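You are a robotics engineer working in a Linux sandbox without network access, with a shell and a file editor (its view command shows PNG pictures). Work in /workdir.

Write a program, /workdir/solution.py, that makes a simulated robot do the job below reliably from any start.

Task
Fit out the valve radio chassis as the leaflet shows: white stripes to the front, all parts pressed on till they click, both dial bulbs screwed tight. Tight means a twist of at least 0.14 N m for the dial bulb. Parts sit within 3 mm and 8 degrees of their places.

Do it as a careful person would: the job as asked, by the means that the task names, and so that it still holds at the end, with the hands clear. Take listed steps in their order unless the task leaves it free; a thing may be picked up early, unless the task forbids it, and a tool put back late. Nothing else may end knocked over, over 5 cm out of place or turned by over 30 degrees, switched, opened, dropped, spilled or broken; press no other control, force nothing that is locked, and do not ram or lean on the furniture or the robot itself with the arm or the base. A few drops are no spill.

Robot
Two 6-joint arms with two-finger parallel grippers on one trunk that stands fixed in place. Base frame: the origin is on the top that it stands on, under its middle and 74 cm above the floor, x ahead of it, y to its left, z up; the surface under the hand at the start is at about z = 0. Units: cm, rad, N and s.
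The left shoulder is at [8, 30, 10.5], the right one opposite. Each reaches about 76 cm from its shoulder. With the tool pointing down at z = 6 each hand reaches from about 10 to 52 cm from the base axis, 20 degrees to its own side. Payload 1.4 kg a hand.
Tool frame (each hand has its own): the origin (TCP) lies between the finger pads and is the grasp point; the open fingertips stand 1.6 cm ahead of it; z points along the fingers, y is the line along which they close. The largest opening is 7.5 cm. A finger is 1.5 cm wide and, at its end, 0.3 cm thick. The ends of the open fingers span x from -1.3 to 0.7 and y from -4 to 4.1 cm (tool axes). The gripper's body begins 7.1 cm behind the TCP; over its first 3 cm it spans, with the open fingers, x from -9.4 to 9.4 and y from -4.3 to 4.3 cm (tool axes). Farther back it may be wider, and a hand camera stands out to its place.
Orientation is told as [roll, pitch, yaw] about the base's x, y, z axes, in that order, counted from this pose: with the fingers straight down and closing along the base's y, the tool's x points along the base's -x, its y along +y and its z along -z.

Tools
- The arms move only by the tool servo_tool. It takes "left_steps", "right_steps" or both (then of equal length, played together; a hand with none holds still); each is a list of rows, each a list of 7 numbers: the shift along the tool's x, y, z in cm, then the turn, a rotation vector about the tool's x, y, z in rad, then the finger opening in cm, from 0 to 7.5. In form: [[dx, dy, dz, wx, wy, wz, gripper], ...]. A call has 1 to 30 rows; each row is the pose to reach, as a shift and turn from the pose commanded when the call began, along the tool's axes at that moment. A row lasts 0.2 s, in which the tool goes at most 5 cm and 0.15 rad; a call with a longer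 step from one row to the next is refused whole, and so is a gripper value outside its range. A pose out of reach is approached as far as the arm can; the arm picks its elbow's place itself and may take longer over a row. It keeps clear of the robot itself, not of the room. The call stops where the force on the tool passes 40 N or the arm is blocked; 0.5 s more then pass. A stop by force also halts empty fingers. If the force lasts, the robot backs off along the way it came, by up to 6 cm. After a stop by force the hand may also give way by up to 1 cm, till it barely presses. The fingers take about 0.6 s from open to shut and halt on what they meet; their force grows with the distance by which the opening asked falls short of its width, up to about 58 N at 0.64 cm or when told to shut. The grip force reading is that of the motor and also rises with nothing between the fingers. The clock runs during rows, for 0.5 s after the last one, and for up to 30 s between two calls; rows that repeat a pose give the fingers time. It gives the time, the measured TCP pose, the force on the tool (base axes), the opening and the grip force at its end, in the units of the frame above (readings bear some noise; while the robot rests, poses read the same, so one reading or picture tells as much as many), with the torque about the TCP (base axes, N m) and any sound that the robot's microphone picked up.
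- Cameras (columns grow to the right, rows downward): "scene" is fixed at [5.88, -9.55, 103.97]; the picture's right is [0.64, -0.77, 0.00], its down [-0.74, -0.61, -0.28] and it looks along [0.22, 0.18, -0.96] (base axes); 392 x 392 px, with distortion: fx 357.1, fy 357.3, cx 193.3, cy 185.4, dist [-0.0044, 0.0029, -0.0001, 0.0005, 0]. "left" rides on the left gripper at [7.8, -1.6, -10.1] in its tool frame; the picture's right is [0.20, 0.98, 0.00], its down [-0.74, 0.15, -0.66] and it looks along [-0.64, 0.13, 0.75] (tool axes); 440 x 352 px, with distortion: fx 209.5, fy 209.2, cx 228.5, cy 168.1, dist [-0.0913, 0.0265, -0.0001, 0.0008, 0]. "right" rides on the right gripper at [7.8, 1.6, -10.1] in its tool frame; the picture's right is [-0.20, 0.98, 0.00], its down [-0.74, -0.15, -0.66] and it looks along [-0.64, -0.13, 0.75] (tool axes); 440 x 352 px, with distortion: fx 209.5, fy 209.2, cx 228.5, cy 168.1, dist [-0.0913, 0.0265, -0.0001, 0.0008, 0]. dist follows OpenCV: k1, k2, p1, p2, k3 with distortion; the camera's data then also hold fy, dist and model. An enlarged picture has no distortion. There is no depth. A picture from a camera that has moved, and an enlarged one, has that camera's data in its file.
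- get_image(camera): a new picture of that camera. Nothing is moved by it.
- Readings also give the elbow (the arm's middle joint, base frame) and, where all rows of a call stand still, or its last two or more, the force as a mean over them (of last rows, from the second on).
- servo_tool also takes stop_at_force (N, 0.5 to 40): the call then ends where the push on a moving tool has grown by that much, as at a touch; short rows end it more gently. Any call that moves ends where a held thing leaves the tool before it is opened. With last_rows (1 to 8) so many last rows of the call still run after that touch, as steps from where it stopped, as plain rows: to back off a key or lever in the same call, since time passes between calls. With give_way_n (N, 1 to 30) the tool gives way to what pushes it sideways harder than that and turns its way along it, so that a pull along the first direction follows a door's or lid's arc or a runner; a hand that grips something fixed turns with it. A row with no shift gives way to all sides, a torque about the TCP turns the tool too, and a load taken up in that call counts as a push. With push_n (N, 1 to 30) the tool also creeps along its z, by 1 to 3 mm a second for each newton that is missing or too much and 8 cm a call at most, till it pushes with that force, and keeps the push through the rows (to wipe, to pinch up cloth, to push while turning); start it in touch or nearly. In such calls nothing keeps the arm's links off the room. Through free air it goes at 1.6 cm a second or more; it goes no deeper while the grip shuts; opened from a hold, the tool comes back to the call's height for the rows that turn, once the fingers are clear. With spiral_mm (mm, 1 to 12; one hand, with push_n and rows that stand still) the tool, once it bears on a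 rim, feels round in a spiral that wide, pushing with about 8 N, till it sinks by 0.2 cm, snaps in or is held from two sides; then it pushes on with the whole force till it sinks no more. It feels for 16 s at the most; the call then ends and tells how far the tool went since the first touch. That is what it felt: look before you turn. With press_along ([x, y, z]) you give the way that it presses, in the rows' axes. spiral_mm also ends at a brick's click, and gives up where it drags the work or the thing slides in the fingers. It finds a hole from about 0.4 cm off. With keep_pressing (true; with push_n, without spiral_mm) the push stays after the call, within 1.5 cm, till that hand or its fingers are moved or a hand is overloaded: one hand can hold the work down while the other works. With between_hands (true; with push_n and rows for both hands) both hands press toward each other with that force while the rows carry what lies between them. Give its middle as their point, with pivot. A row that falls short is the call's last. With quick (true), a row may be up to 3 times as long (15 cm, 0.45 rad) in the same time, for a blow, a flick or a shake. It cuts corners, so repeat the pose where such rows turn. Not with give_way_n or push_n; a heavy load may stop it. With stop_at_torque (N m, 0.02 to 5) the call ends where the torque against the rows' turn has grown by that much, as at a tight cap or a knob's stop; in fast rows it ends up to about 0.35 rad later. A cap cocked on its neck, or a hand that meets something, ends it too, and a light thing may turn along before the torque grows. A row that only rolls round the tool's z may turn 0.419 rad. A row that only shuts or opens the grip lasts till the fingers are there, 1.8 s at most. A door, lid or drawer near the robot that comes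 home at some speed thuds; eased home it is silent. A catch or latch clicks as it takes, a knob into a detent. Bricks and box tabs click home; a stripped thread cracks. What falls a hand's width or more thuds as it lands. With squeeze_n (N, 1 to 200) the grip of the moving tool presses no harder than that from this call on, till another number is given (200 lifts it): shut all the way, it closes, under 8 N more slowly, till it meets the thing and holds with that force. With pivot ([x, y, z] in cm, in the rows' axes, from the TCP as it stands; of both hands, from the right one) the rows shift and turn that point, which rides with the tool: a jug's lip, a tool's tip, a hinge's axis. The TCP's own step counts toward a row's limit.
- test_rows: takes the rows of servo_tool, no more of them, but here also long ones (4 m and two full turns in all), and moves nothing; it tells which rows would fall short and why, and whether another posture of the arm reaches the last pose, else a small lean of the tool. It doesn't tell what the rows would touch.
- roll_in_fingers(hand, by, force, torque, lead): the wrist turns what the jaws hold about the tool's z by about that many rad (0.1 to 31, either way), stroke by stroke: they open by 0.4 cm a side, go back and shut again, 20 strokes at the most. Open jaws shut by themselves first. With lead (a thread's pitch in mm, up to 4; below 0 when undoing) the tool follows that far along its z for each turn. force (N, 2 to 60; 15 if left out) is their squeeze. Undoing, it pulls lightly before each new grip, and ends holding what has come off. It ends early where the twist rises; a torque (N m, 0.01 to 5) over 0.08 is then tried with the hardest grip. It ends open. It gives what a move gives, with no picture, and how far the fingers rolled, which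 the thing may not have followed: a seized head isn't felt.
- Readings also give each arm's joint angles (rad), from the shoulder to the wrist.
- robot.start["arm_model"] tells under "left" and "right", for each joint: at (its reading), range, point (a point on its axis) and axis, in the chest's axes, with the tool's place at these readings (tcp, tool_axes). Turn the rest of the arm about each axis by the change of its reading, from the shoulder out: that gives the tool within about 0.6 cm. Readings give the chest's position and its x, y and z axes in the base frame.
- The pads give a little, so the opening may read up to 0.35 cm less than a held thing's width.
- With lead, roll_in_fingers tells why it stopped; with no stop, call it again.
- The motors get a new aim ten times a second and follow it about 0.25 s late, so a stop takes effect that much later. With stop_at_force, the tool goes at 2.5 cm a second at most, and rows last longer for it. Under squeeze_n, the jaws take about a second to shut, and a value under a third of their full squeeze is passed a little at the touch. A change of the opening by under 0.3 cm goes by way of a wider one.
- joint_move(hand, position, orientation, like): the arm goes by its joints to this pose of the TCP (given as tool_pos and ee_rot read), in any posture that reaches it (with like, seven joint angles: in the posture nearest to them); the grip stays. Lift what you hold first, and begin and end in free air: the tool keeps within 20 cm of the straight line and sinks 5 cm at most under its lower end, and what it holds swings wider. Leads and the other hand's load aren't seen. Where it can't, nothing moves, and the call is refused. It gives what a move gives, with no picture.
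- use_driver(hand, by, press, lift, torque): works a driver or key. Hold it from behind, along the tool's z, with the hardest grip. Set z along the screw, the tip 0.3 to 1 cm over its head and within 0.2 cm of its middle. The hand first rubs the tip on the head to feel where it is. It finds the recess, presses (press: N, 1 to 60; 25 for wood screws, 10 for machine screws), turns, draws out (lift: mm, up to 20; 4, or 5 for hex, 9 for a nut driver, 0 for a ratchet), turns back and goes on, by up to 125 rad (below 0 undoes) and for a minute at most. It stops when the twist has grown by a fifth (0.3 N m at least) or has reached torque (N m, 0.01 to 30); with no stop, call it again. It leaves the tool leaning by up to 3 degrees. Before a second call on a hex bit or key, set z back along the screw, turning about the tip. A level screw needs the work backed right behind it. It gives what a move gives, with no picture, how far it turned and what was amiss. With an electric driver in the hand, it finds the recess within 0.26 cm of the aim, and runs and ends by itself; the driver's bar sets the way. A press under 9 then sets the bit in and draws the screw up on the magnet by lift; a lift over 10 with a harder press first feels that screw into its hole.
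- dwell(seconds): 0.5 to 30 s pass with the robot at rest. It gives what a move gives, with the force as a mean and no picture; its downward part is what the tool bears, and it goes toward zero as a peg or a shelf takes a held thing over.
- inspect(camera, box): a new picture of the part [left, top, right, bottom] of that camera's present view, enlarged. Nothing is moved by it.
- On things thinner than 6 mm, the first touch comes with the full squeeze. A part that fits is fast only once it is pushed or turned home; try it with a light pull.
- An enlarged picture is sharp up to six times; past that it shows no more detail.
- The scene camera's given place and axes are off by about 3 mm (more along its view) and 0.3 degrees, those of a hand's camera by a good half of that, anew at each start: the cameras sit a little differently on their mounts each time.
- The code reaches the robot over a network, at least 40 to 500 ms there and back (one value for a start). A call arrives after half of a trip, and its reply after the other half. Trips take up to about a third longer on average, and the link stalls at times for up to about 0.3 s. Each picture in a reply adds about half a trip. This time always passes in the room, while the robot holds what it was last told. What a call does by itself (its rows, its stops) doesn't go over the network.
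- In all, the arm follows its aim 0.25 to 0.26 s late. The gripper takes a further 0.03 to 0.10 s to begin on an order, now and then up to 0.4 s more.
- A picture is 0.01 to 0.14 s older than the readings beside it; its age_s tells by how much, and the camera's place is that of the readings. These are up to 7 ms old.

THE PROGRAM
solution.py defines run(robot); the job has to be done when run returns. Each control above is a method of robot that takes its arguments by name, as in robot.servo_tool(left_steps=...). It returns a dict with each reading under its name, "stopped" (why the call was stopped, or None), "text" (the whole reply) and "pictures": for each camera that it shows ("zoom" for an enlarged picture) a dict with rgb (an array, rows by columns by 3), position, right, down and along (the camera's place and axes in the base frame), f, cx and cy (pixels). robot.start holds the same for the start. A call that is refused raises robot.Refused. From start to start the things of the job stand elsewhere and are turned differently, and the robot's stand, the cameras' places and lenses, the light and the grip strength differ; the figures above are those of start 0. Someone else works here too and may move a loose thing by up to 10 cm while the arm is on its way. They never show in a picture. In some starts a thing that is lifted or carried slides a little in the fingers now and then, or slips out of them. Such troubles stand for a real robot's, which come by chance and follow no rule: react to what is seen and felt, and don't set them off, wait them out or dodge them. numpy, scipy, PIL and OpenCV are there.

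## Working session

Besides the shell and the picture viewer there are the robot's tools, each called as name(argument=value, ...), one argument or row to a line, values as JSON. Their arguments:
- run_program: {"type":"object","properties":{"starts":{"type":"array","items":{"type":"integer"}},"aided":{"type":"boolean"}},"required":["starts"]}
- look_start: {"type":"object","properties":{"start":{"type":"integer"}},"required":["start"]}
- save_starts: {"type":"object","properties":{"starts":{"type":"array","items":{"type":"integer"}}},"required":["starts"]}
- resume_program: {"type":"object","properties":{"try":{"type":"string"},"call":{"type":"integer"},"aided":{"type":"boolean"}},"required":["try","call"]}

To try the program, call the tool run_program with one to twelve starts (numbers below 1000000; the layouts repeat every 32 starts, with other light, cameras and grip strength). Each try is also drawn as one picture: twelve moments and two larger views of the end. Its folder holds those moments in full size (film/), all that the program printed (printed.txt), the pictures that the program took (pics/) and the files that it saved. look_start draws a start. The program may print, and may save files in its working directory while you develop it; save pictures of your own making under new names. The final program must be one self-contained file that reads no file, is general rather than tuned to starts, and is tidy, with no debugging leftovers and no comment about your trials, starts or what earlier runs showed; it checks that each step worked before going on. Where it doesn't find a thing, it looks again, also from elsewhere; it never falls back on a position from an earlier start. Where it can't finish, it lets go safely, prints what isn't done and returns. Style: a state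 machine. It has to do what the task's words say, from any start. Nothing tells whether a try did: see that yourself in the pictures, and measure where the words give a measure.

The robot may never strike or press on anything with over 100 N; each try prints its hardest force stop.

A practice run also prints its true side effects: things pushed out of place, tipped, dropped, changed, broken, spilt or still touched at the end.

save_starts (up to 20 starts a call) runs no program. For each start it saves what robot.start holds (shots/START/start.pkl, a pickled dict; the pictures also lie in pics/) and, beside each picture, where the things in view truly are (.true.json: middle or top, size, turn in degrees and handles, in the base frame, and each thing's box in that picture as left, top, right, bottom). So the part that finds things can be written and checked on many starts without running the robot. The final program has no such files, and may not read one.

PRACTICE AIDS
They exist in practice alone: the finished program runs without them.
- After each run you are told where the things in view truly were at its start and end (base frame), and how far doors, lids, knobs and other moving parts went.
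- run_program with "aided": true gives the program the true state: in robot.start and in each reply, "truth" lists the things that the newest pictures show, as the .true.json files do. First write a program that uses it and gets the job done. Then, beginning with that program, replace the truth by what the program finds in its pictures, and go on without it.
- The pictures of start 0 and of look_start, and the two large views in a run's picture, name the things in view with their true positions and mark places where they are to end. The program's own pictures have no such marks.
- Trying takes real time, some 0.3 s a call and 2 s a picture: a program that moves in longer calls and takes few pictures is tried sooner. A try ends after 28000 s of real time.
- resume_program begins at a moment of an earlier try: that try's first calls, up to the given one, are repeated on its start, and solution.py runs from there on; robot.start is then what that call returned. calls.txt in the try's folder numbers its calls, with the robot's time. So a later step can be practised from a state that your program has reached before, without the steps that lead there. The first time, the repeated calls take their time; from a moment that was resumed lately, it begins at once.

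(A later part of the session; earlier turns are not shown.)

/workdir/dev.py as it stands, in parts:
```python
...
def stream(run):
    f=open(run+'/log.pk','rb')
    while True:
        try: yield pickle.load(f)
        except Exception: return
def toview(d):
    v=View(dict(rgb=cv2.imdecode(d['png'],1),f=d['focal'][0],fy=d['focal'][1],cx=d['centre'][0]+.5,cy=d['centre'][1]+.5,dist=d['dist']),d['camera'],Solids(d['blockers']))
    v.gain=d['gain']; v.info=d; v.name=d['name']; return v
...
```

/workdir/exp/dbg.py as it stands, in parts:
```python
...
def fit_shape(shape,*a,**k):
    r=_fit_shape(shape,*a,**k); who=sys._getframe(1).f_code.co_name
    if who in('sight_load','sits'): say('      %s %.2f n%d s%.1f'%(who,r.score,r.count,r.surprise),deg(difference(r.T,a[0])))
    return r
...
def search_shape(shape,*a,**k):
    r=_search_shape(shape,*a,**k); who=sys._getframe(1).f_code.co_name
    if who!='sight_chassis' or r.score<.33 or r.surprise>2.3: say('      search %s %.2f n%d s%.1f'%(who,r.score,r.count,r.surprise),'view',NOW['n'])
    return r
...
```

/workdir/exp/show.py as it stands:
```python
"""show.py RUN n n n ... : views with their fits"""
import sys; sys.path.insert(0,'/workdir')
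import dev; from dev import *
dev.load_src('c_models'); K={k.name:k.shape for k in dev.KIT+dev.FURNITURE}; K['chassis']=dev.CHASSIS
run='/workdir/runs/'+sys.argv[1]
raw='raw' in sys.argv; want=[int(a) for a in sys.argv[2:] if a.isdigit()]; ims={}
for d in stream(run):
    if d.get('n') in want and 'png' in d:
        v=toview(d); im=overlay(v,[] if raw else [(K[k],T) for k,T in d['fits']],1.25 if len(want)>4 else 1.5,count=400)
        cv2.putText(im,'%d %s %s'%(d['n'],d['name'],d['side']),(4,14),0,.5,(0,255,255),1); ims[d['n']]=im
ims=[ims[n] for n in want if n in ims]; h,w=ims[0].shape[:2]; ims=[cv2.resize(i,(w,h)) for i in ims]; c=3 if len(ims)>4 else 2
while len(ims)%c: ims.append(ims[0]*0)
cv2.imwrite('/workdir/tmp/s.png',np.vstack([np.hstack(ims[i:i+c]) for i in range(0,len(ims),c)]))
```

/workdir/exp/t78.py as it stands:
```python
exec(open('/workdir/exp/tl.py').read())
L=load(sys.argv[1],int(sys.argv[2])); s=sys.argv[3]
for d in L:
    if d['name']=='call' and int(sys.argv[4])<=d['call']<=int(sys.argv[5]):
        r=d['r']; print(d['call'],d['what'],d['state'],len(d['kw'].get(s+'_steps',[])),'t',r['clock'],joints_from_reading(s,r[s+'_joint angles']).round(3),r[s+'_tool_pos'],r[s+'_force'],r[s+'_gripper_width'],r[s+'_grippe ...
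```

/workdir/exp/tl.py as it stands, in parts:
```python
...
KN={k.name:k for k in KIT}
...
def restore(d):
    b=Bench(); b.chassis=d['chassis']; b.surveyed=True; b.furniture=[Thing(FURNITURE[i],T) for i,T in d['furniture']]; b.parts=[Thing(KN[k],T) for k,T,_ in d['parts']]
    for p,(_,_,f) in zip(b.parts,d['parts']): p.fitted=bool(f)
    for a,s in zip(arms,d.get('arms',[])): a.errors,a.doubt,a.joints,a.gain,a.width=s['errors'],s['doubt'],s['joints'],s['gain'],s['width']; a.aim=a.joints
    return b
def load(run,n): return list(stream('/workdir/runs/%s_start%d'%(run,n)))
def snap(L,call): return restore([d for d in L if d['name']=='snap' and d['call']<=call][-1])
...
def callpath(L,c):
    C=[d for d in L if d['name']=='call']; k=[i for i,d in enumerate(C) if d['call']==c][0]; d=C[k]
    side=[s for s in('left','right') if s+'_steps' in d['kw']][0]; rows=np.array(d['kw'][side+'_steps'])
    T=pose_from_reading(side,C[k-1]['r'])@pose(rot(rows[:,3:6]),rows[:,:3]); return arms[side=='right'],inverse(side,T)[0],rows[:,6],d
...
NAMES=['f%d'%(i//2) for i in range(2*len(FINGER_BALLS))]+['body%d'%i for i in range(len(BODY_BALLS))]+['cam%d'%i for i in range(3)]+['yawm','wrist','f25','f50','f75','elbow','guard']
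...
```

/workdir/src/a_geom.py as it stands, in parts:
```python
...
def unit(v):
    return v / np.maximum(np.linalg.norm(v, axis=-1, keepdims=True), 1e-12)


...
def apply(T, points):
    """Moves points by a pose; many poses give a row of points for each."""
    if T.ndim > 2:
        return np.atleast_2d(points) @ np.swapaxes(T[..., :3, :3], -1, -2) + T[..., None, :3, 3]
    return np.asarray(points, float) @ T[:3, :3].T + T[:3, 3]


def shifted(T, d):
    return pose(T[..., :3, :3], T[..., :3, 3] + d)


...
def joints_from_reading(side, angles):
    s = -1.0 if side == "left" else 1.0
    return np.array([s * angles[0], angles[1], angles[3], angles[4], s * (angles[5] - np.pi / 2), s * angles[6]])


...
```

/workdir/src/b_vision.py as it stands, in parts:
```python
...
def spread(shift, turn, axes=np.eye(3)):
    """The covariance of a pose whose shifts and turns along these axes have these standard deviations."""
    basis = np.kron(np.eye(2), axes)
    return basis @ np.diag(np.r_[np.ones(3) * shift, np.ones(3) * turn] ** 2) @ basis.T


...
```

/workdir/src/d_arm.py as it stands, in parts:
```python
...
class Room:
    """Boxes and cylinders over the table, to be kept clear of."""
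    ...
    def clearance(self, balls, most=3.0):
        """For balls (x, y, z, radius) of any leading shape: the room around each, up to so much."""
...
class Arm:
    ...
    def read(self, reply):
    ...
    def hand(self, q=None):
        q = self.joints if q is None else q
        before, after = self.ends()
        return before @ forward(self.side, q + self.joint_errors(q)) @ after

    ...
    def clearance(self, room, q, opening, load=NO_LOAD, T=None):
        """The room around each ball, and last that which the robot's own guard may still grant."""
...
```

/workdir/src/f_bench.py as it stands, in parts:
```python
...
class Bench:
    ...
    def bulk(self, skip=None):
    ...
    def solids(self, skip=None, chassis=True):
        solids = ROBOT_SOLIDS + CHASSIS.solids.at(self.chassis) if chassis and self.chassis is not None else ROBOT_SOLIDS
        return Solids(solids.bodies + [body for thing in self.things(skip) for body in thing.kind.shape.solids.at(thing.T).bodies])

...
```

```bash
cd /workdir && python exp/show.py 029_start46 140 141 142 143 && ./lg 029 46 1449 1760 'stops so far|twist|found|sight_load|allowed|best|not seen|sight_chassis 0.00' | cut -c1-130 | head -120
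```

```text
 plan yellow coil cost 1.08 direct 155 234
APPROACH t1449 c895 v146
 sight_thing 0.13 n236 s3.8 view 147
 thing yellow coil False [50.27 7.33 0.48] [169.95 3.41]
 pick left 105 of 1200 z [0.14 -0.26 -0.95]
INSPECT t1454 c899 v147 yellow coil
 stripe 0.0 view 149
 sight_thing 0.48 n243 s0.3 view 149
 learn 0.48 n406 s0.4 [-0.02 -0.02 -0. -0.41 0.27 -0.34]
 thing yellow coil True [50.28 7.87 0.48] [169.94 4.24]
 plan yellow coil cost 1.57 direct 149 234
APPROACH t1459 c904 v149
 sight_thing 0.37 n212 s2.4 view 150
 learn 0.37 n350 s2.9 [0.64 -0.64 -0.1 0.36 0.14 2.47]
 thing yellow coil True [50.52 7.6 0.41] [172.17 4.59]
 pick left 642 of 1200 z [-0.1 -0.14 -0.98]
GRIP t1469 c909 v150
 ! 1473.1 ['stopped in row 1 (left hand): the force on the tool passed its limit at 40 N (the readings are from after the stop); t
 ## Mishap('stopped in row 1 (left hand): the force on the tool passed its limit at 40 N (the readings are from after the stop); t
RECOVER t1473 c912 v150
 grip (4.55,) 4.55
 ! 1480.1 ['stopped in row 1 (left hand): the force on the tool passed its limit at 40 N (the readings are from after the stop); t
 ## Mishap('stopped in row 1 (left hand): the force on the tool passed its limit at 40 N (the readings are from after the stop); t
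RECOVER t1480 c918 v150
INSPECT t1485 c922 v150 yellow coil
 follow_planks 0.46 n37 s0.5 view 151
 stripe 0.0 view 152
 sight_thing 0.35 n236 s0.3 view 152
 learn 0.36 n392 s0.4 [0.01 -0.06 0.02 -0.45 -0.17 -0.33]
 thing yellow coil True [51.11 8.54 1.24] [173.34 4.46]
 plan yellow coil cost 1.68 direct 148 237
APPROACH t1495 c929 v152
 sight_thing 0.21 n237 s5.6 view 153
 thing yellow coil False [51.11 8.54 1.24] [173.34 4.46]
 pick left 153 of 1200 z [0.27 -0.34 -0.9 ]
INSPECT t1506 c934 v153 yellow coil
SEARCH t1510 c939 v155
 sight_chassis 0.17 n137 s1.4 view 156
 follow_planks 0.72 n201 s1.3 view 156
 learn 0.74 n401 s1.5 [-0.98 -0.71 -0.46 0.33 0.57 0.73]
 plank moved board [-0.73 -0.77 -0. 0.01 0.01 0.71]
 missing []
INSPECT t1517 c942 v156 yellow coil
 stripe 2.9321531433504737 view 158
 sight_thing 0.62 n240 s0.3 view 158
 learn 0.61 n399 s0.4 [0. 0.03 -0.04 -0.02 0.46 0.66]
 thing yellow coil True [51.06 7.67 1.58] [169.76 0.37]
 plan yellow coil cost 1.84 direct 166 235
APPROACH t1527 c948 v158
 sight_thing 0.03 n237 s2.3 view 159
 thing yellow coil False [51.06 7.67 1.58] [169.76 0.37]
 pick left 103 of 1200 z [0.03 -0.34 -0.94]
INSPECT t1538 c953 v159 yellow coil
 sight_chassis 0.16 n39 s0.5 view 162
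SEARCH t1548 c962 v163
 sight_chassis 0.10 n76 s0.2 view 164
 missing []
INSPECT t1552 c965 v164 yellow coil
 follow_planks 0.70 n106 s0.5 view 165
 learn 0.69 n168 s0.6 [1.89 0.16 0.02 0.02 -0.07 -1.4 ]
 plank moved board [1.88 0.16 0. -0. -0.01 -1.41]
SEARCH t1565 c975 v168
 missing []
INSPECT t1575 c979 v169 yellow coil
 learn 0.53 n175 s0.6 [-0.07 0.12 0.24 0.14 0.15 -0.02]
 stripe 2.9321531433504737 view 173
 sight_thing 0.62 n237 s0.4 view 173
 learn 0.62 n395 s0.5 [-0.07 0.02 0.12 0.02 -0.24 1.13]
 thing yellow coil True [51.19 7.38 1.69] [169.94 1.14]
 plan yellow coil cost 2.00 direct 173 235
APPROACH t1590 c988 v173
 sight_thing 0.27 n206 s2.1 view 174
 learn 0.28 n349 s2.5 [-0.46 0.33 -0.18 -0.3 -0.84 -3.42]
 thing yellow coil True [50.93 7.56 1.57] [166.36 1.95]
 pick left 676 of 1200 z [0.27 0.24 -0.93]
GRIP t1603 c994 v174
 down [0.04 -0.02 0.1 0.02 -0.14 0.13] [1. -1. -1.5]
 grip (0.0,) 3.07
 lifted F [-0.9 1.7 -1. ]
CARRY t1618 c1006 v174
 goal True None [26.26 45.57 5.92] [0.07 0. ] q [0.76 0.34 1.51 1.46 0.1 -0.29]
INSERT t1627 c1009 v174
 learn 0.72 n172 s1.6 [-0.96 -0.33 0.04 -1.47 0.91 0.23]
 load [0. 0. 0. 0. 0. 0.]
 ## Mishap("the yellow coil can't be brought over its place")
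RECOVER t1633 c1015 v175
CARRY t1637 c1018 v175
 goal True None [26.26 45.57 5.92] [0.07 0. ] q [0.78 0.33 1.5 1.46 0.1 -0.28]
INSERT t1639 c1021 v175
 learn 0.68 n175 s1.7 [0.03 -0.05 0. -0.06 -0.05 -0.06]
 load [-0.03 -0. 0.01 0.02 -0.23 0.06]
 ## Mishap("the yellow coil can't be brought over its place")
RECOVER t1646 c1027 v176
CARRY t1649 c1030 v176
 goal False None [50.93 7.56 1.57] [166.36 1.95] q [-0.67 0.79 0.95 1.18 -0.31 1.62]
SET_DOWN t1657 c1033 v176
 load [-0.02 -0. 0.03 0.1 0.13 -0.25]
 align [0.5] off [0.07 -0.06 0.79 -0.11 -0.25 -0.17] F [3.7 -1.9 -1. ] w 2.99
 lower [-0.3 0.06] off [0.06 -0.02 -0.22 0.47 -0.36 -0.31] F [2.3 -1.8 2.1] w 2.99
 lower [-0.7 0.06] off [0.06 0.06 -0.26 0.35 -0.5 -0.23] F [1.2 -1.2 2.1] w 2.99
RELEASE t1669 c1041 v177
 grip (3.9699999999999998,) 4.0
 grip (7.5,) 7.5
INSPECT t1675 c1046 v177 yellow coil
 follow_planks 0.61 n123 s0.8 view 178
 learn 0.61 n249 s0.8 [-1.34 -0.11 -0.3 0.28 0.51 1.15]
 plank moved board [-1.02 -0.33 -0. 0. 0. 1.19]
 stripe 0.0 view 179
 sight_thing 0.61 n239 s0.4 view 179
 learn 0.61 n400 s0.4 [-0.03 0.05 0.07 -0.1 0.2 -0.06]
 thing yellow coil True [50.75 6.9 2.32] [168.85 1.56]
 plan yellow coil cost 2.19 direct 199 231
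APPROACH t1678 c1050 v179
 sight_thing 0.57 n276 s1.9 view 180
 learn 0.60 n461 s2.7 [0.4 -0.03 -0.94 1.35 1.68 0.07]
 thing yellow coil True [50.93 6.83 2.24] [168.83 0.83]
 pick left 690 of 1200 z [-0.08 -0.35 -0.94]
GRIP t1687 c1054 v180
 ## Mishap('the hand met something on its way down')
RECOVER t1696 c1060 v180
```

View /workdir/tmp/s.png

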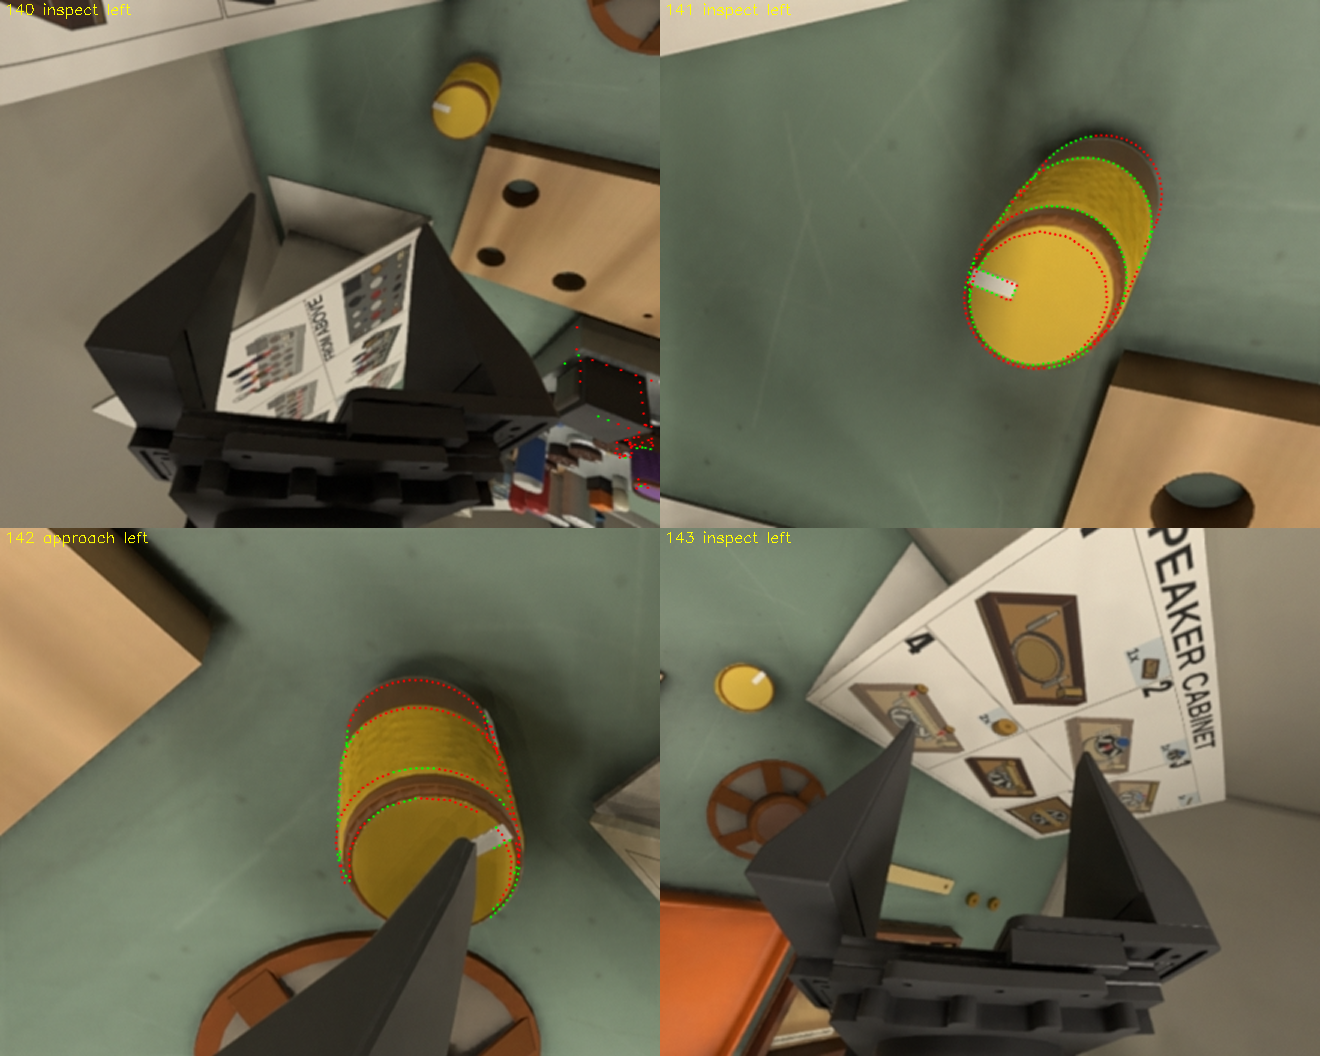

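```bash
cd /workdir && grep -n "def toview" -A8 dev.py; cat > exp/t114.py <<'E'
exec(open('/workdir/exp/tl.py').read())
import sys
tot=bad=0
for p in sorted(glob.glob('runs/%s_*'%sys.argv[1])):
    n=int(p.split('start')[1]); b=None
    for d in stream('/workdir/'+p):
        if d['name']=='snap': b=restore(d)
        if 'png' not in d or d['name'] not in('approach','inspect') or b is None: continue
        for k,T in d['fits']:
            if k not in KN: continue
            kind=KN[k]; v=toview(d)
            me=min(b.parts,key=lambda t:np.linalg.norm(t.T[:3,3]-T[:3,3])+9*(t.kind is not kind)); bl=b.solids(me)
            pr=spread(0.8,(0.04,0.04,0.1))
            f0=fit_shape(kind.shape,T,[v],spread(0.02,0.003),(3,2),bl,count=300)
            ray=unit(apply(T,kind.middle)-v.camera[:3,3]); dist=np.linalg.norm(apply(T,kind.middle)-v.camera[:3,3])
            f=search_shape(kind.shape,[shifted(T,s*dist*ray) for s in(-.1,-.05,0,.05,.1)],v,pr,25,bl,T,tries=5,count=300)
            tot+=1; dm=apply(f.T,kind.middle)-apply(T,kind.middle)
            if f.score>f0.score+0.07 and np.linalg.norm(dm)>0.25:
                bad+=1; print(n,d['n'],d['name'],k,'%.2f -> %.2f'%(f0.score,f.score),dm.round(2),'along %.2f'%(dm@ray),'dist %.0f'%dist,flush=True)
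print(tot,bad)
E
time python exp/t114.py 029
```

```text
96:def toview(d):
97-    v=View(dict(rgb=cv2.imdecode(d['png'],1),f=d['focal'][0],fy=d['focal'][1],cx=d['centre'][0]+.5,cy=d['centre'][1]+.5,dist=d['dist']),d['camera'],Solids(d['blockers']))
98-    v.gain=d['gain']; v.info=d; v.name=d['name']; return v
99-def load_src(names='c_models d_arm e_paths f_bench g_plan'):
100-    for f in names.split():
101-        if os.path.exists(f'/workdir/src/{f}.py'): exec(compile(open(f'/workdir/src/{f}.py').read(),f,'exec'),globals())
102-def start_truth(n,views=()):
103-    out=[]
104-    for things in [json.load(open(f))['things'] for f in glob.glob(f'/workdir/shots/{n%32}/pics/*.true.json')]+[v.info.get('truth') or [] for v in views]:
22 28 inspect dial bulb 0.44 -> 0.60 [-0.53 -0.15 -0.42] along 0.69 dist 21
22 60 approach black knob 0.12 -> 0.20 [ 0.08  0.34 -0.28] along 0.08 dist 17
22 63 approach black knob 0.02 -> 0.18 [-0.53  0.41 -0.56] along 0.21 dist 17
22 66 approach black knob 0.04 -> 0.13 [ 0.14  0.82 -0.12] along 0.46 dist 16
22 69 approach black knob 0.09 -> 0.19 [-0.22  0.17 -0.09] along 0.17 dist 16
26 108 inspect yellow coil 0.46 -> 0.63 [-0.15 -0.12  0.39] along -0.43 dist 19
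26 109 approach yellow coil 0.42 -> 0.49 [-0.11  0.07  0.22] along -0.26 dist 17
26 113 inspect green coil 0.41 -> 0.55 [0.06 0.31 0.4 ] along -0.51 dist 23
26 147 inspect screening can 0.47 -> 0.59 [0.06 0.01 0.3 ] along -0.30 dist 20
42 50 inspect orange block 0.44 -> 0.52 [-0.08 -0.11 -0.38] along 0.40 dist 26
42 64 approach cream block 0.00 -> 0.21 [ 0.1  -0.11  0.32] along -0.03 dist 14
44 90 approach capacitor 0.44 -> 0.52 [-0.25  0.19  0.48] along -0.57 dist 17
46 66 approach cream block 0.05 -> 0.18 [-0.03 -0.39  0.34] along -0.27 dist 14
46 69 approach cream block 0.02 -> 0.17 [-0.04 -0.21  0.13] along -0.17 dist 14
46 76 approach cream block 0.00 -> 0.26 [0.64 0.41 0.22] along 0.71 dist 14
46 107 inspect capacitor 0.29 -> 0.56 [ 0.15  0.23 -1.14] along 1.17 dist 30
46 141 inspect yellow coil 0.41 -> 0.56 [-0.05 -0.18  0.39] along -0.44 dist 20
46 147 approach yellow coil 0.03 -> 0.14 [ 0.57 -0.05 -0.1 ] along 0.33 dist 15
46 149 inspect yellow coil 0.48 -> 0.64 [-0.27 -0.06  0.5 ] along -0.57 dist 27
46 150 approach yellow coil 0.34 -> 0.58 [ 0.14 -0.27  0.63] along -0.70 dist 20
46 152 inspect yellow coil 0.35 -> 0.58 [-0.12 -0.6   0.55] along -0.82 dist 22
46 174 approach yellow coil 0.28 -> 0.48 [-0.14 -0.29 -0.93] along 0.98 dist 18
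46 191 approach yellow coil 0.04 -> 0.35 [-0.3  -0.97  0.04] along -0.70 dist 15
46 198 inspect black valve 0.46 -> 0.54 [-0.16  0.39 -0.06] along 0.42 dist 25
46 212 inspect screening can 0.45 -> 0.62 [-0.09 -0.08  0.31] along -0.33 dist 14
47 213 approach screening can 0.02 -> 0.10 [-1.01  0.44 -0.45] along -0.14 dist 15
50 49 approach orange block 0.50 -> 0.59 [-0.29 -0.09  0.29] along -0.42 dist 18
686 27
real	6m48.945s
user	12m45.054s
sys	0m32.042s
```

```bash
cd /workdir && python exp/t78.py 029 46 left 868 880; python exp/t78.py 029 46 left 908 920; cat src/c_models.py | grep -n -i -B1 -A22 "def leaflet\|LEAFLET" | head -80
```

```text
869 servo_tool grip 6 t 1416.6 [-0.564  0.887  0.586  1.23   0.068  1.7  ] [55.98, 2.21, 13.84] [-4.0, 2.2, -4.0] 3.97 0.0 
870 servo_tool grip 1 t 1417.4 [-0.564  0.897  0.583  1.248  0.068  1.695] [55.69, 2.38, 13.16] [3.7, -1.2, 0.1] 3.97 0.0 
871 servo_tool grip 1 t 1418.3 [-0.567  0.895  0.585  1.246  0.063  1.688] [55.61, 2.31, 13.2] [3.8, -2.7, -0.5] 3.97 0.1 
872 servo_tool grip 5 t 1419.9 [-0.567  0.908  0.614  1.25   0.063  1.684] [55.19, 2.56, 11.51] [1.4, -0.5, -0.9] 3.97 0.0 
873 servo_tool grip 3 t 1421.2 [-0.567  0.941  0.572  1.203  0.065  1.688] [56.61, 1.63, 11.53] [-8.8, 5.1, -3.4] 3.97 0.0 
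874 servo_tool recover 2 t 1422.2 [-0.567  0.949  0.567  1.201  0.065  1.688] [56.73, 1.57, 11.3] [-6.7, 4.2, -4.2] 3.97 0.0 
875 servo_tool recover 10 t 1424.8 [-0.565  0.939  0.574  1.192  0.063  1.688] [56.84, 1.61, 11.66] [-5.0, 3.3, -2.7] 3.97 0.0 
876 servo_tool recover 3 t 1426.3 [-0.567  0.951  0.576  1.204  0.063  1.686] [56.59, 1.74, 10.81] [0.9, -0.7, 0.5] 4.56 0.0 
878 servo_tool recover 12 t 1429.9 [-0.565  0.869  0.613  1.159  0.061  1.688] [56.88, 1.64, 14.73] [5.1, -3.6, 2.9] 4.56 0.0 stopped in row 12 (left hand): the force on the tool passed 
879 servo_tool recover 2 t 1430.9 [-0.565  0.876  0.607  1.162  0.061  1.688] [56.87, 1.64, 14.36] [5.1, -3.2, 1.7] 4.56 0.0 
880 servo_tool recover 1 t 1431.8 [-0.567  0.857  0.621  1.157  0.061  1.688] [56.75, 1.68, 15.07] [-4.8, 2.4, -2.6] 4.56 0.3 
908 joint_move approach 0 t 1468.8 [-0.328  0.892  0.592  1.204  0.201 -1.731] [57.58, 4.4, 14.98] [-6.4, 1.5, -1.7] 7.48 0.1 
910 servo_tool grip 7 t 1471.3 [-0.332  0.929  0.623  1.171  0.201 -1.785] [58.06, 4.12, 12.24] [-23.7, 7.6, -13.4] 3.95 0.1 
911 servo_tool grip 1 t 1472.1 [-0.332  0.939  0.627  1.169  0.201 -1.791] [58.06, 4.1, 11.65] [-25.4, 7.9, -13.2] 3.95 0.0 
912 servo_tool grip 1 t 1473.1 [-0.33   0.969  0.621  1.117  0.199 -1.794] [59.27, 3.87, 10.64] [8.0, -2.6, 2.2] 3.95 0.1 stopped in row 1 (left hand): the force on the tool passed i
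913 servo_tool recover 2 t 1474.2 [-0.33   0.969  0.609  1.162  0.199 -1.796] [58.54, 4.08, 10.64] [6.5, -2.4, 2.2] 3.95 0.0 
914 servo_tool recover 3 t 1475.4 [-0.33   0.953  0.635  1.194  0.199 -1.796] [57.56, 4.41, 10.31] [0.3, -0.2, -0.5] 3.95 0.2 
915 servo_tool recover 3 t 1477.0 [-0.33   0.941  0.621  1.204  0.199 -1.794] [57.55, 4.42, 11.34] [-4.7, 1.4, -2.3] 4.55 0.1 
917 servo_tool recover 7 t 1479.3 [-0.328  0.904  0.606  1.159  0.201 -1.794] [58.59, 4.17, 14.42] [-24.5, 7.2, -13.1] 4.55 0.0 
918 servo_tool recover 3 t 1480.1 [-0.332  0.949  0.597  1.166  0.201 -1.796] [58.62, 4.01, 12.13] [4.6, -1.4, 0.3] 4.55 0.1 stopped in row 1 (left hand): the force on the tool passed i
919 servo_tool recover 2 t 1481.3 [-0.33   0.929  0.614  1.171  0.201 -1.796] [58.25, 4.15, 12.6] [5.6, -2.0, 1.3] 7.44 0.0 
111-
112:def leaflet(usual):
113-    s, lean = Shape(), pose(rot_y(0.525))
114-    s.patch(apply(lean, [(0, 21.1, 0.5), (0, -21.1, 0.5), (0, -21.1, 30.6), (0, 21.1, 30.6)]), PAPER, None)
115-    s.bodies += [box_planes((0.05, -21.1, 0), (0.5, 21.1, 30.6)) @ inv(lean), box_planes((1.0, -21.1, 0), (15, 21.1, 0.5))]
116-    rim = [(0, y, 1.0) for y in range(-20, 21, 4)] + [(0, y, z) for y in (-20.6, 20.6) for z in range(2, 20, 3)]
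117-    s.tint(apply(lean, rim), -lean[:3, 0], PAPER)
118-    s.tint([(-0.6, y, 0) for y in range(-20, 21, 4)] + [(x, y, 0) for y in (-22, 22) for x in range(0, 12, 2)], EZ, MAT)
119:    return Furniture("leaflet", s, placed([block_at((-0.05, -21.2, 0), (13, 21.2, 30.8))], lean), usual)
120-
121-
122-COIL_HOLES, BLOCK_HOLES, BULB_HOLES = [(12.8, 3.5), (12.8, -3.5), (6.4, 3.5)], [(0, 3.5), (0, -3.5)], [(-6.4, 3.5), (-6.4, -3.5)]
123-VALVE_HOLES, CAPACITOR_HOLES = [(6.4, 3.5)] + BLOCK_HOLES + BULB_HOLES, [(12.8, -3.5), (6.4, -3.5)]
124-BOARD = plank("board", (5.0, -25.6, 0), {1.15: COIL_HOLES, 0.55: BULB_HOLES, 0.27: [(x, y + d) for x, y in BLOCK_HOLES for d in (0.95, -0.95)]})
125-RACK = plank("rack", (4.0, 26.0, 0), {1.15: VALVE_HOLES, 0.5: CAPACITOR_HOLES})
126:FURNITURE = [leaflet((23.5, 0, 0)), leaflet((23.9, -61.0, 0)), BOARD, RACK, tray((-1.5, -42.5, 0)), speaker_basket((14.6, -42.6, 0))]
127-
128-
129-# ---------------------------------------------------------------- the parts
130-# A part's origin is the middle of its body's underside; z runs up its axis and -x through its stripe.
131-AZIMUTHS = 24
132-TURNS = pose(rot_z(np.arange(AZIMUTHS) * 2 * np.pi / AZIMUTHS))
133-LYING, BLOCK_FLIP = rot_y(np.pi / 2), pose(rot(np.pi * EX), 1.94 * EZ)
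134-
135-
136-class Kind:
137-    """A kind of part: how it looks, how it may lie, and where it may be held.
138-
139-    Going to its seat, it is among other things from `rise` above it, has to be well aligned from `entry` above it,
140-    and is pressed on with `push` at the most.
141-    """
142-
143-    def __init__(self, name, shape, colour, middle, profile, tail, heights, backs, turns=AZIMUTHS, stripe=None):
144-        self.name, self.shape, self.colour, self.middle = name, shape.done(), colour, np.array([0, 0, middle])
145-        self.radius, self.top, self.tail = max(r for r, _ in profile), profile[-1][1], tail
146-        self.heights, self.backs, self.turns = heights, backs, turns
147-        self.entry, self.rise, self.lift, self.push = tail, tail, max(tail + 0.4, 1.3), 24
148-        self.stripe = None if stripe is None else np.array(stripe, float)
--
293-
294:# The leaflet's steps: each part's kind and where its origin goes on the chassis. Low parts come before tall neighbours.
295-STEPS = [[(BULB, (FRONT_ROW, 9.6, 6.0)), (BULB, (FRONT_ROW, -9.6, 6.0)),
296-          (BROWN_KNOB, (FRONT_ROW, 4.9, 4.8)), (BROWN_KNOB, (FRONT_ROW, -4.9, 4.8)), (BLACK_KNOB, (FRONT_ROW, 0, 4.8)),
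297-          (ORANGE_BLOCK, (FRONT_ROW, 14.0, SOCKET_TOP)), (CREAM_BLOCK, (FRONT_ROW, -14.0, SOCKET_TOP))],
298-         [(CAPACITOR, (BACK_ROW, 1.0, SOCKET_TOP)), (CAPACITOR, (BACK_ROW, 7.2, SOCKET_TOP)),
299-          (PURPLE_COIL, (MIDDLE_ROW, -8.4, SOCKET_TOP)), (YELLOW_COIL, (MIDDLE_ROW, 2.8, SOCKET_TOP)),
300-          (GREEN_COIL, (MIDDLE_ROW, 14.0, SOCKET_TOP)),
301-          (BLACK_VALVE, (BACK_ROW, -5.6, SOCKET_TOP)), (CLEAR_VALVE, (BACK_ROW, 13.5, SOCKET_TOP))],
302-         [(CAN, (MIDDLE_ROW, -8.4, DECK)), (CAN, (MIDDLE_ROW, 2.8, DECK)), (CAN, (MIDDLE_ROW, 14.0, DECK)),
303-          (GOLD_VALVE, (MIDDLE_ROW, -14.0, SOCKET_TOP)), (RED_VALVE, (MIDDLE_ROW, -2.8, SOCKET_TOP)),
304-          (RED_VALVE, (MIDDLE_ROW, 8.4, SOCKET_TOP))]]
305-KIT = [kind for step in STEPS for kind, _ in step]
306-KINDS = list(dict.fromkeys(KIT))
307-# How a kit is laid out: where on which plank a kind may be, and on which levels it may stand (True) or lie (False).
308-LIES = [(0.0, False), (BOARD_TOP, False)]
309-USUAL = {**{kind: (*kind.holes, []) for kind in (RED_VALVE, GOLD_VALVE, BLACK_VALVE, CLEAR_VALVE, BULB)},
310-         **{kind: (*kind.holes, LIES) for kind in (CAPACITOR, ORANGE_BLOCK, CREAM_BLOCK)},
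311-         **{kind: (BOARD, COIL_HOLES, LIES + [(0.0, True), (BOARD_TOP, True)]) for kind in (PURPLE_COIL, YELLOW_COIL, GREEN_COIL)},
312-         **{kind: (None, [], [(BOARD_TOP, True)]) for kind in (BLACK_KNOB, BROWN_KNOB)},
313-         CAN: (RACK, [(12.8, 3.5), (-12.8, 3.5), (-12.8, -3.5)], [(BOARD_TOP, True)])}
```

```bash
cd /workdir && grep -n "JOINT_LOW\|JOINT_HIGH" src/a_geom.py | head; sed -n '/^def inverse/,/^def [a-z_]*(/p' src/a_geom.py; cat > exp/t115.py <<'E'
exec(open('/workdir/exp/tl.py').read())
import sys
rows=[]
for p in sorted(glob.glob('runs/029_*')+glob.glob('runs/026_*')):
    for d in stream('/workdir/'+p):
        if d['name']=='call' and d['what']=='servo_tool' and d['state'] not in('press','screw'):
            side=[s for s in('left','right') if s+'_steps' in d['kw']][0]; r=d['r']
            q=joints_from_reading(side,r[side+'_joint angles']); F=np.linalg.norm(r[side+'_force'])
            rows.append((q[2],F))
            if r['stopped']: print(p[5:],d['call'],d['state'],q.round(2),r['stopped'][:60])
rows=np.array(rows)
for a in np.r_[np.arange(0.3,1.2,0.1),1.2,1.6]:
    k=(rows[:,0]>=a)&(rows[:,0]<a+0.1)
    if k.any(): print('%.1f n%d'%(a,k.sum()),np.percentile(rows[k,1],[50,90,99,100]).round(1))
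E
python exp/t115.py
```

```text
77:JOINT_LOW = np.array([-2.58, -1.536, 0.035, -1.536, -1.536, -2.059])
78:JOINT_HIGH = np.array([2.58, 2.059, 3.054, 1.536, 1.536, 2.059])
def inverse(side, T):
    """Joint angles for tool poses, and how far the arm is from stretched or folded (below 0: out of reach)."""
    x, z = T[..., :3, 0], T[..., :3, 2]
    centre = T[..., :3, 3] - HAND_LENGTH * z - HAND_OFFSET * x - ARM_BASE[side]
    swing = np.arctan2(centre[..., 1], centre[..., 0])
    c, s = np.cos(swing)[..., None], np.sin(swing)[..., None]
    out, across = c * EX + s * EY, c * EY - s * EX
    pitch = np.arctan2((z * out).sum(-1), z[..., 2]) % (2 * np.pi)
    yaw = -np.arcsin(np.clip((z * across).sum(-1), -1, 1))
    under = np.cos(pitch)[..., None] * out - np.sin(pitch)[..., None] * EZ
    roll = np.arctan2((x * np.cross(z, under)).sum(-1), (x * under).sum(-1))
    radius = np.hypot(centre[..., 0], centre[..., 1])
    r = radius - SHOULDER_OUT - WRIST_LINK * np.sin(pitch)
    h = centre[..., 2] - SHOULDER_Z - WRIST_LINK * np.cos(pitch)
    cosine = (r * r + h * h - UPPER_ARM ** 2 - FOREARM ** 2) / (2 * UPPER_ARM * FOREARM)
    bend = np.arccos(np.clip(cosine, -1, 1))
    shoulder = np.arctan2(r, h) - np.arctan2(FOREARM * np.sin(bend), UPPER_ARM + FOREARM * np.cos(bend))
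    elbow = bend + FOREARM_BEND
    q = np.stack([swing, shoulder, elbow, pitch - shoulder - elbow, yaw, roll], -1)
    return q, np.minimum(bend - 0.25, (radius - 5.0) / 20)


def jacobian(side, q, point=None):
026_start26 247 carry [-0.62  0.3   1.45  1.43 -0.02  0.85] stopped in row 11 (left hand): the held thing left the tool;
026_start32 540 carry [-0.22  0.59  1.18  1.36 -0.01 -0.69] stopped in row 11 (left hand): the held thing left the tool;
026_start32 629 grip [-0.04  0.65  1.23  1.13 -0.15 -1.62] stopped in row 9 (left hand): the held thing left the tool; 
026_start34 13 calibrate [-0.86 -0.42  1.43  1.08 -0.12  0.07] stopped in row 4 (right hand): the force on the tool passed 
029_start46 878 recover [-0.56  0.87  0.61  1.16  0.06  1.69] stopped in row 12 (left hand): the force on the tool passed 
029_start46 912 grip [-0.33  0.97  0.62  1.12  0.2  -1.79] stopped in row 1 (left hand): the force on the tool passed i
029_start46 918 recover [-0.33  0.95  0.6   1.17  0.2  -1.8 ] stopped in row 1 (left hand): the force on the tool passed i
0.3 n30 [3.2 4.4 5.  5.1]
0.4 n29 [ 3.9  5.5 13.3 15.4]
0.5 n122 [ 4.2  7.4 10.6 10.9]
0.6 n183 [ 4.2  8.  28.3 29.7]
0.7 n221 [4.1 6.9 8.3 8.7]
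0.8 n378 [3.6 6.1 8.  8.7]
0.9 n599 [3.1 5.5 7.5 8.4]
1.0 n807 [2.4 4.8 6.9 8.5]
1.1 n893 [2.3 4.6 7.  8.7]
1.2 n952 [2.  4.2 6.4 8.4]
1.6 n1125 [ 1.7  3.3  6.5 10.9]
```

```bash
cd /workdir && ls runs/029_start46/film | head -20; cat > exp/t116.py <<'E'
exec(open('/workdir/exp/tl.py').read())
L=load('029',46); b=snap(L,900)
C=[d for d in L if d['name']=='call']
for c in (872,873,878,910,911,912,915,917,918):
    arm,aims,w,d=callpath(L,c)
    print(c,'F',d['r']['left_force'],'T',d['r']['left_torque'],'q',joints_from_reading('left',d['r']['left_joint angles']))
    print(aims[[0,len(aims)//2,-1]])
    q=joints_from_reading('left',d['r']['left_joint angles'])
    g=arm.clearance(Room(b.bulk()),q[None],4.0)[0]; k=np.argsort(g)[:4]; print('   ',[(NAMES[i],round(g[i],1)) for i in k], arm.hand(q)[:3,3])
for f in b.furniture: print(f.kind.name,f.T[:3,3])
E
python exp/t116.py
```

```text
00_0s.png
01_51s.png
02_113s.png
03_220s.png
04_345s.png
05_537s.png
06_776s.png
07_955s.png
08_1179s.png
09_1533s.png
10_1884s.png
11_2232s.png
872 F [1.4, -0.5, -0.9] T [-0.27, -0.35, -0.01] q [-0.567  0.908  0.614  1.25   0.063  1.684]
[[-0.567  0.907  0.571  1.255  0.064  1.689]
 [-0.567  0.961  0.516  1.288  0.065  1.691]
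 [-0.567  0.997  0.475  1.309  0.065  1.691]]
    [('f2', np.float64(0.8)), ('f1', np.float64(0.8)), ('f1', np.float64(0.8)), ('f0', np.float64(0.8))] [53.487  5.374  7.777]
873 F [-8.8, 5.1, -3.4] T [-0.41, -0.55, 0.04] q [-0.567  0.941  0.572  1.203  0.065  1.688]
[[-0.567  0.931  0.586  1.258  0.064  1.689]
 [-0.567  0.952  0.562  1.267  0.065  1.691]
 [-0.567  0.972  0.541  1.277  0.065  1.691]]
    [('f2', np.float64(-0.6)), ('f1', np.float64(-0.5)), ('f4', np.float64(-0.4)), ('f6', np.float64(-0.4))] [54.948  4.389  7.519]
878 F [5.1, -3.6, 2.9] T [0.02, 0.09, -0.04] q [-0.565  0.869  0.613  1.159  0.061  1.688]
[[-0.567  0.959  0.57   1.213  0.063  1.687]
 [-0.566  0.916  0.512  1.257  0.062  1.687]
 [-0.566  0.867  0.469  1.279  0.062  1.687]]
    [('f0', np.float64(0.1)), ('f1', np.float64(0.3)), ('f3', np.float64(0.4)), ('f2', np.float64(0.6))] [55.326  4.312 10.398]
910 F [-23.7, 7.6, -13.4] T [-0.3, -0.93, -0.06] q [-0.332  0.929  0.623  1.171  0.201 -1.785]
[[-0.329  0.9    0.577  1.228  0.201 -1.737]
 [-0.333  0.938  0.51   1.385  0.2   -1.779]
 [-0.334  0.953  0.484  1.445  0.2   -1.795]]
    [('f0', np.float64(1.4)), ('f3', np.float64(1.5)), ('f6', np.float64(1.6)), ('f9', np.float64(1.8))] [55.747  5.64   8.041]
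911 F [-25.4, 7.9, -13.2] T [-0.32, -0.91, -0.03] q [-0.332  0.939  0.627  1.169  0.201 -1.791]
[[-0.331  0.941  0.608  1.182  0.203 -1.792]
 [-0.331  0.941  0.608  1.182  0.203 -1.792]
 [-0.331  0.941  0.608  1.182  0.203 -1.792]]
    [('f0', np.float64(1.4)), ('f3', np.float64(1.5)), ('f6', np.float64(1.7)), ('f5', np.float64(1.7))] [55.737  5.656  7.405]
912 F [8.0, -2.6, 2.2] T [0.03, -0.08, 0.0] q [-0.33   0.969  0.621  1.117  0.199 -1.794]
[[-0.332  0.957  0.605  1.182  0.203 -1.792]
 [-0.332  0.957  0.605  1.182  0.203 -1.792]
 [-0.332  0.957  0.605  1.182  0.203 -1.792]]
    [('f0', np.float64(1.2)), ('f3', np.float64(1.3)), ('f6', np.float64(1.5)), ('f1', np.float64(1.6))] [56.902  5.409  6.25 ]
915 F [-4.7, 1.4, -2.3] T [-0.01, -0.06, 0.0] q [-0.33   0.941  0.621  1.204  0.199 -1.794]
[[-0.33   0.951  0.639  1.192  0.199 -1.796]
 [-0.33   0.951  0.639  1.192  0.199 -1.796]
 [-0.33   0.951  0.639  1.192  0.199 -1.796]]
    [('f5', np.float64(1.2)), ('f2', np.float64(1.2)), ('f4', np.float64(1.3)), ('f1', np.float64(1.3))] [55.186  6.001  7.3  ]
917 F [-24.5, 7.2, -13.1] T [-0.16, -0.55, -0.02] q [-0.328  0.904  0.606  1.159  0.201 -1.794]
[[-0.33   0.939  0.615  1.221  0.199 -1.794]
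 [-0.33   0.954  0.52   1.326  0.199 -1.794]
 [-0.329  0.917  0.519  1.323  0.199 -1.794]]
    [('f0', np.float64(1.4)), ('f3', np.float64(1.5)), ('f6', np.float64(1.7)), ('f1', np.float64(1.8))] [56.393  5.628  9.98 ]
918 F [4.6, -1.4, 0.3] T [-0.01, -0.03, -0.01] q [-0.332  0.949  0.597  1.166  0.201 -1.796]
[[-0.328  0.903  0.607  1.158  0.2   -1.794]
 [-0.328  0.903  0.607  1.158  0.2   -1.794]
 [-0.328  0.903  0.607  1.158  0.2   -1.794]]
    [('f0', np.float64(1.2)), ('f3', np.float64(1.3)), ('f6', np.float64(1.5)), ('f1', np.float64(1.7))] [56.277  5.465  7.8  ]
leaflet [51.529 41.392  0.004]
leaflet [ 51.843 -18.047  -0.   ]
board [32.571 17.338 -0.002]
rack [29.96  68.945 -0.001]
tray [28.372  0.387  0.004]
speaker basket [43.734  0.24   0.001]
```

View /workdir/runs/029_start46/film.png

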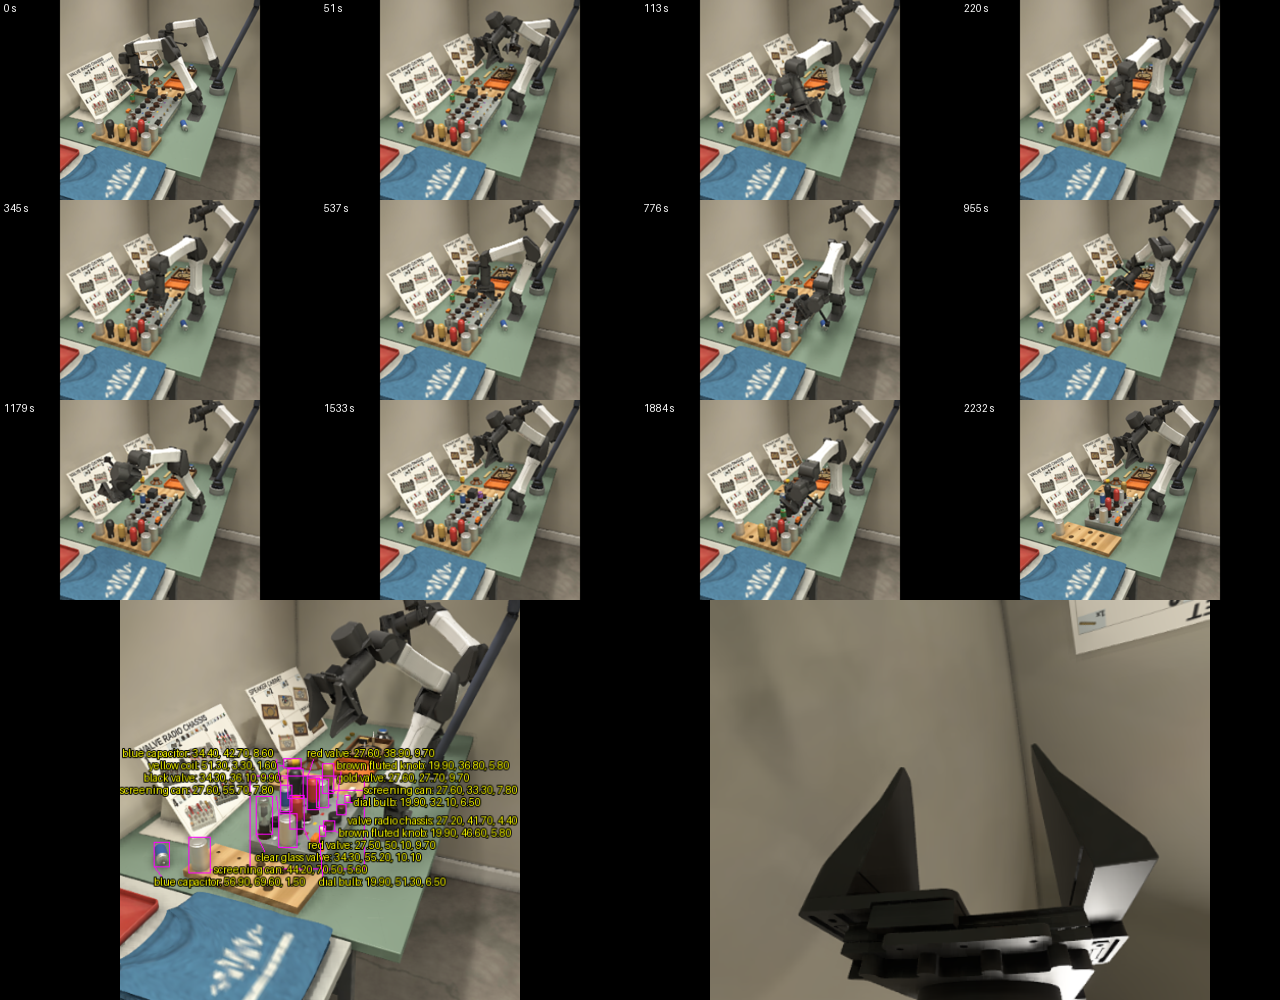

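```bash
cd /workdir && cat > exp/t117.py <<'E'
exec(open('/workdir/exp/tl.py').read())
L=load('029',46)
C=[d for d in L if d['name']=='call']
for k,d in enumerate(C):
    if 904<=d['call']<=912 or 864<=d['call']<=873:
        r=d['r']; print(d['call'],d['what'],r['left_tool_pos'],r['left_ee_rot'],r['left_joint angles'],r['left_elbow'],r['left_force'])
        if 'left_steps' in d['kw']: print('    n',len(d['kw']['left_steps']),np.array(d['kw']['left_steps'])[-1])
        else: print('   ',d['kw'])
E
python exp/t117.py; sed -n '866,874p;906,914p' runs/029_start46/calls.txt | cut -c1-200
```

```text
866 servo_tool [56.28, 2.67, 13.64] [0.44, -0.005, -2.314] [0.548, 0.887, 0.0, 0.59, 1.234, 1.484, -1.747] [25.1, 18.14, 27.17] [-6.5, 4.6, -6.5]
    n 29 [2.951 5.162 3.266 0.753 0.559 3.514 7.5  ]
867 joint_move [56.58, 2.69, 13.56] [0.445, -0.002, -2.309] [0.546, 0.892, 0.0, 0.588, 1.223, 1.487, -1.744] [25.17, 18.44, 27.12] [0.6, -0.3, 0.9]
    {'hand': 'left', 'position': [56.28545972057015, 2.6701794667033028, 13.644934333235524], 'orientation': [0.4388848887827532, -0.004750680846166588, -2.3146657452798713]}
869 servo_tool [55.98, 2.21, 13.84] [0.445, -0.007, -2.279] [0.564, 0.887, 0.0, 0.586, 1.23, 1.503, -1.7] [24.64, 17.86, 27.23] [-4.0, 2.2, -4.0]
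    n 6 [-1.306 -3.836 -0.499  0.159 -0.007 -0.05   4.   ]
870 servo_tool [55.69, 2.38, 13.16] [0.419, -0.012, -2.276] [0.564, 0.897, 0.0, 0.583, 1.248, 1.503, -1.695] [24.85, 17.67, 26.93] [3.7, -1.2, 0.1]
    n 1 [-0.081 -0.146 -0.101  0.005  0.002 -0.005  4.   ]
871 servo_tool [55.61, 2.31, 13.2] [0.419, -0.011, -2.271] [0.567, 0.895, 0.0, 0.585, 1.246, 1.508, -1.688] [25.0, 17.75, 26.95] [3.8, -2.7, -0.5]
    n 1 [-0.067  0.062 -0.42  -0.007  0.003 -0.001  4.   ]
872 servo_tool [55.19, 2.56, 11.51] [0.375, -0.017, -2.267] [0.567, 0.908, 0.0, 0.614, 1.25, 1.508, -1.684] [25.14, 17.61, 26.89] [1.4, -0.5, -0.9]
    n 5 [ 0.064 -0.736  2.405  0.053 -0.007 -0.001  4.   ]
873 servo_tool [56.61, 1.63, 11.53] [0.429, -0.01, -2.271] [0.567, 0.941, 0.0, 0.572, 1.203, 1.506, -1.688] [25.58, 17.28, 25.84] [-8.8, 5.1, -3.4]
    n 3 [ 0.084  0.012  1.452  0.018 -0.004  0.005  4.   ]
906 servo_tool [56.44, 4.49, 14.08] [-0.391, 0.222, 1.276] [0.337, 0.885, 0.0, 0.616, 1.234, 1.381, 1.695] [27.14, 22.46, 27.24] [-10.0, 2.6, -5.6]
    n 30 [ 5.825  6.539 10.306  1.486  0.208 -3.359  7.5  ]
907 servo_tool [56.81, 4.78, 13.85] [-0.373, 0.248, 1.316] [0.326, 0.899, 0.0, 0.606, 1.239, 1.368, 1.731] [27.5, 22.57, 26.76] [0.0, -0.5, -0.3]
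    n 1 [-0.227 -0.35  -0.13   0.003  0.01  -0.045  7.5  ]
908 joint_move [57.58, 4.4, 14.98] [-0.429, 0.25, 1.302] [0.328, 0.892, 0.0, 0.592, 1.204, 1.37, 1.731] [27.2, 22.38, 27.04] [-6.4, 1.5, -1.7]
    {'hand': 'left', 'position': [56.80251236999511, 4.782679523104113, 13.8390885361044], 'orientation': [-0.37396955759124806, 0.2479916033953855, 1.3163563754542387]}
910 servo_tool [58.06, 4.12, 12.24] [-0.379, 0.269, 1.36] [0.332, 0.929, 0.0, 0.623, 1.171, 1.37, 1.785] [28.03, 22.48, 26.56] [-23.7, 7.6, -13.4]
    n 7 [-0.402  3.749  0.21  -0.187 -0.035 -0.096  4.   ]
911 servo_tool [58.06, 4.1, 11.65] [-0.366, 0.269, 1.367] [0.332, 0.939, 0.0, 0.627, 1.169, 1.37, 1.791] [27.97, 22.65, 25.82] [-25.4, 7.9, -13.2]
    n 1 [-0.031  0.052  0.217 -0.007 -0.001 -0.007  4.   ]
912 servo_tool [59.27, 3.87, 10.64] [-0.394, 0.271, 1.367] [0.33, 0.969, 0.0, 0.621, 1.117, 1.372, 1.794] [28.25, 22.2, 25.45] [8.0, -2.6, 2.2]
    n 1 [-0.079  0.045  0.386 -0.008 -0.001 -0.004  4.   ]
866 1413.5 s servo_tool
867 1414.4 s joint_move
868 1414.5 s inspect
869 1416.6 s servo_tool
870 1417.4 s servo_tool
871 1418.3 s servo_tool
872 1419.9 s servo_tool
873 1421.2 s servo_tool
874 1422.2 s servo_tool
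906 1467.1 s servo_tool
907 1467.9 s servo_tool
908 1468.8 s joint_move
909 1469.0 s inspect
910 1471.3 s servo_tool
911 1472.1 s servo_tool
912 1473.1 s servo_tool
913 1474.2 s servo_tool
914 1475.4 s servo_tool
```

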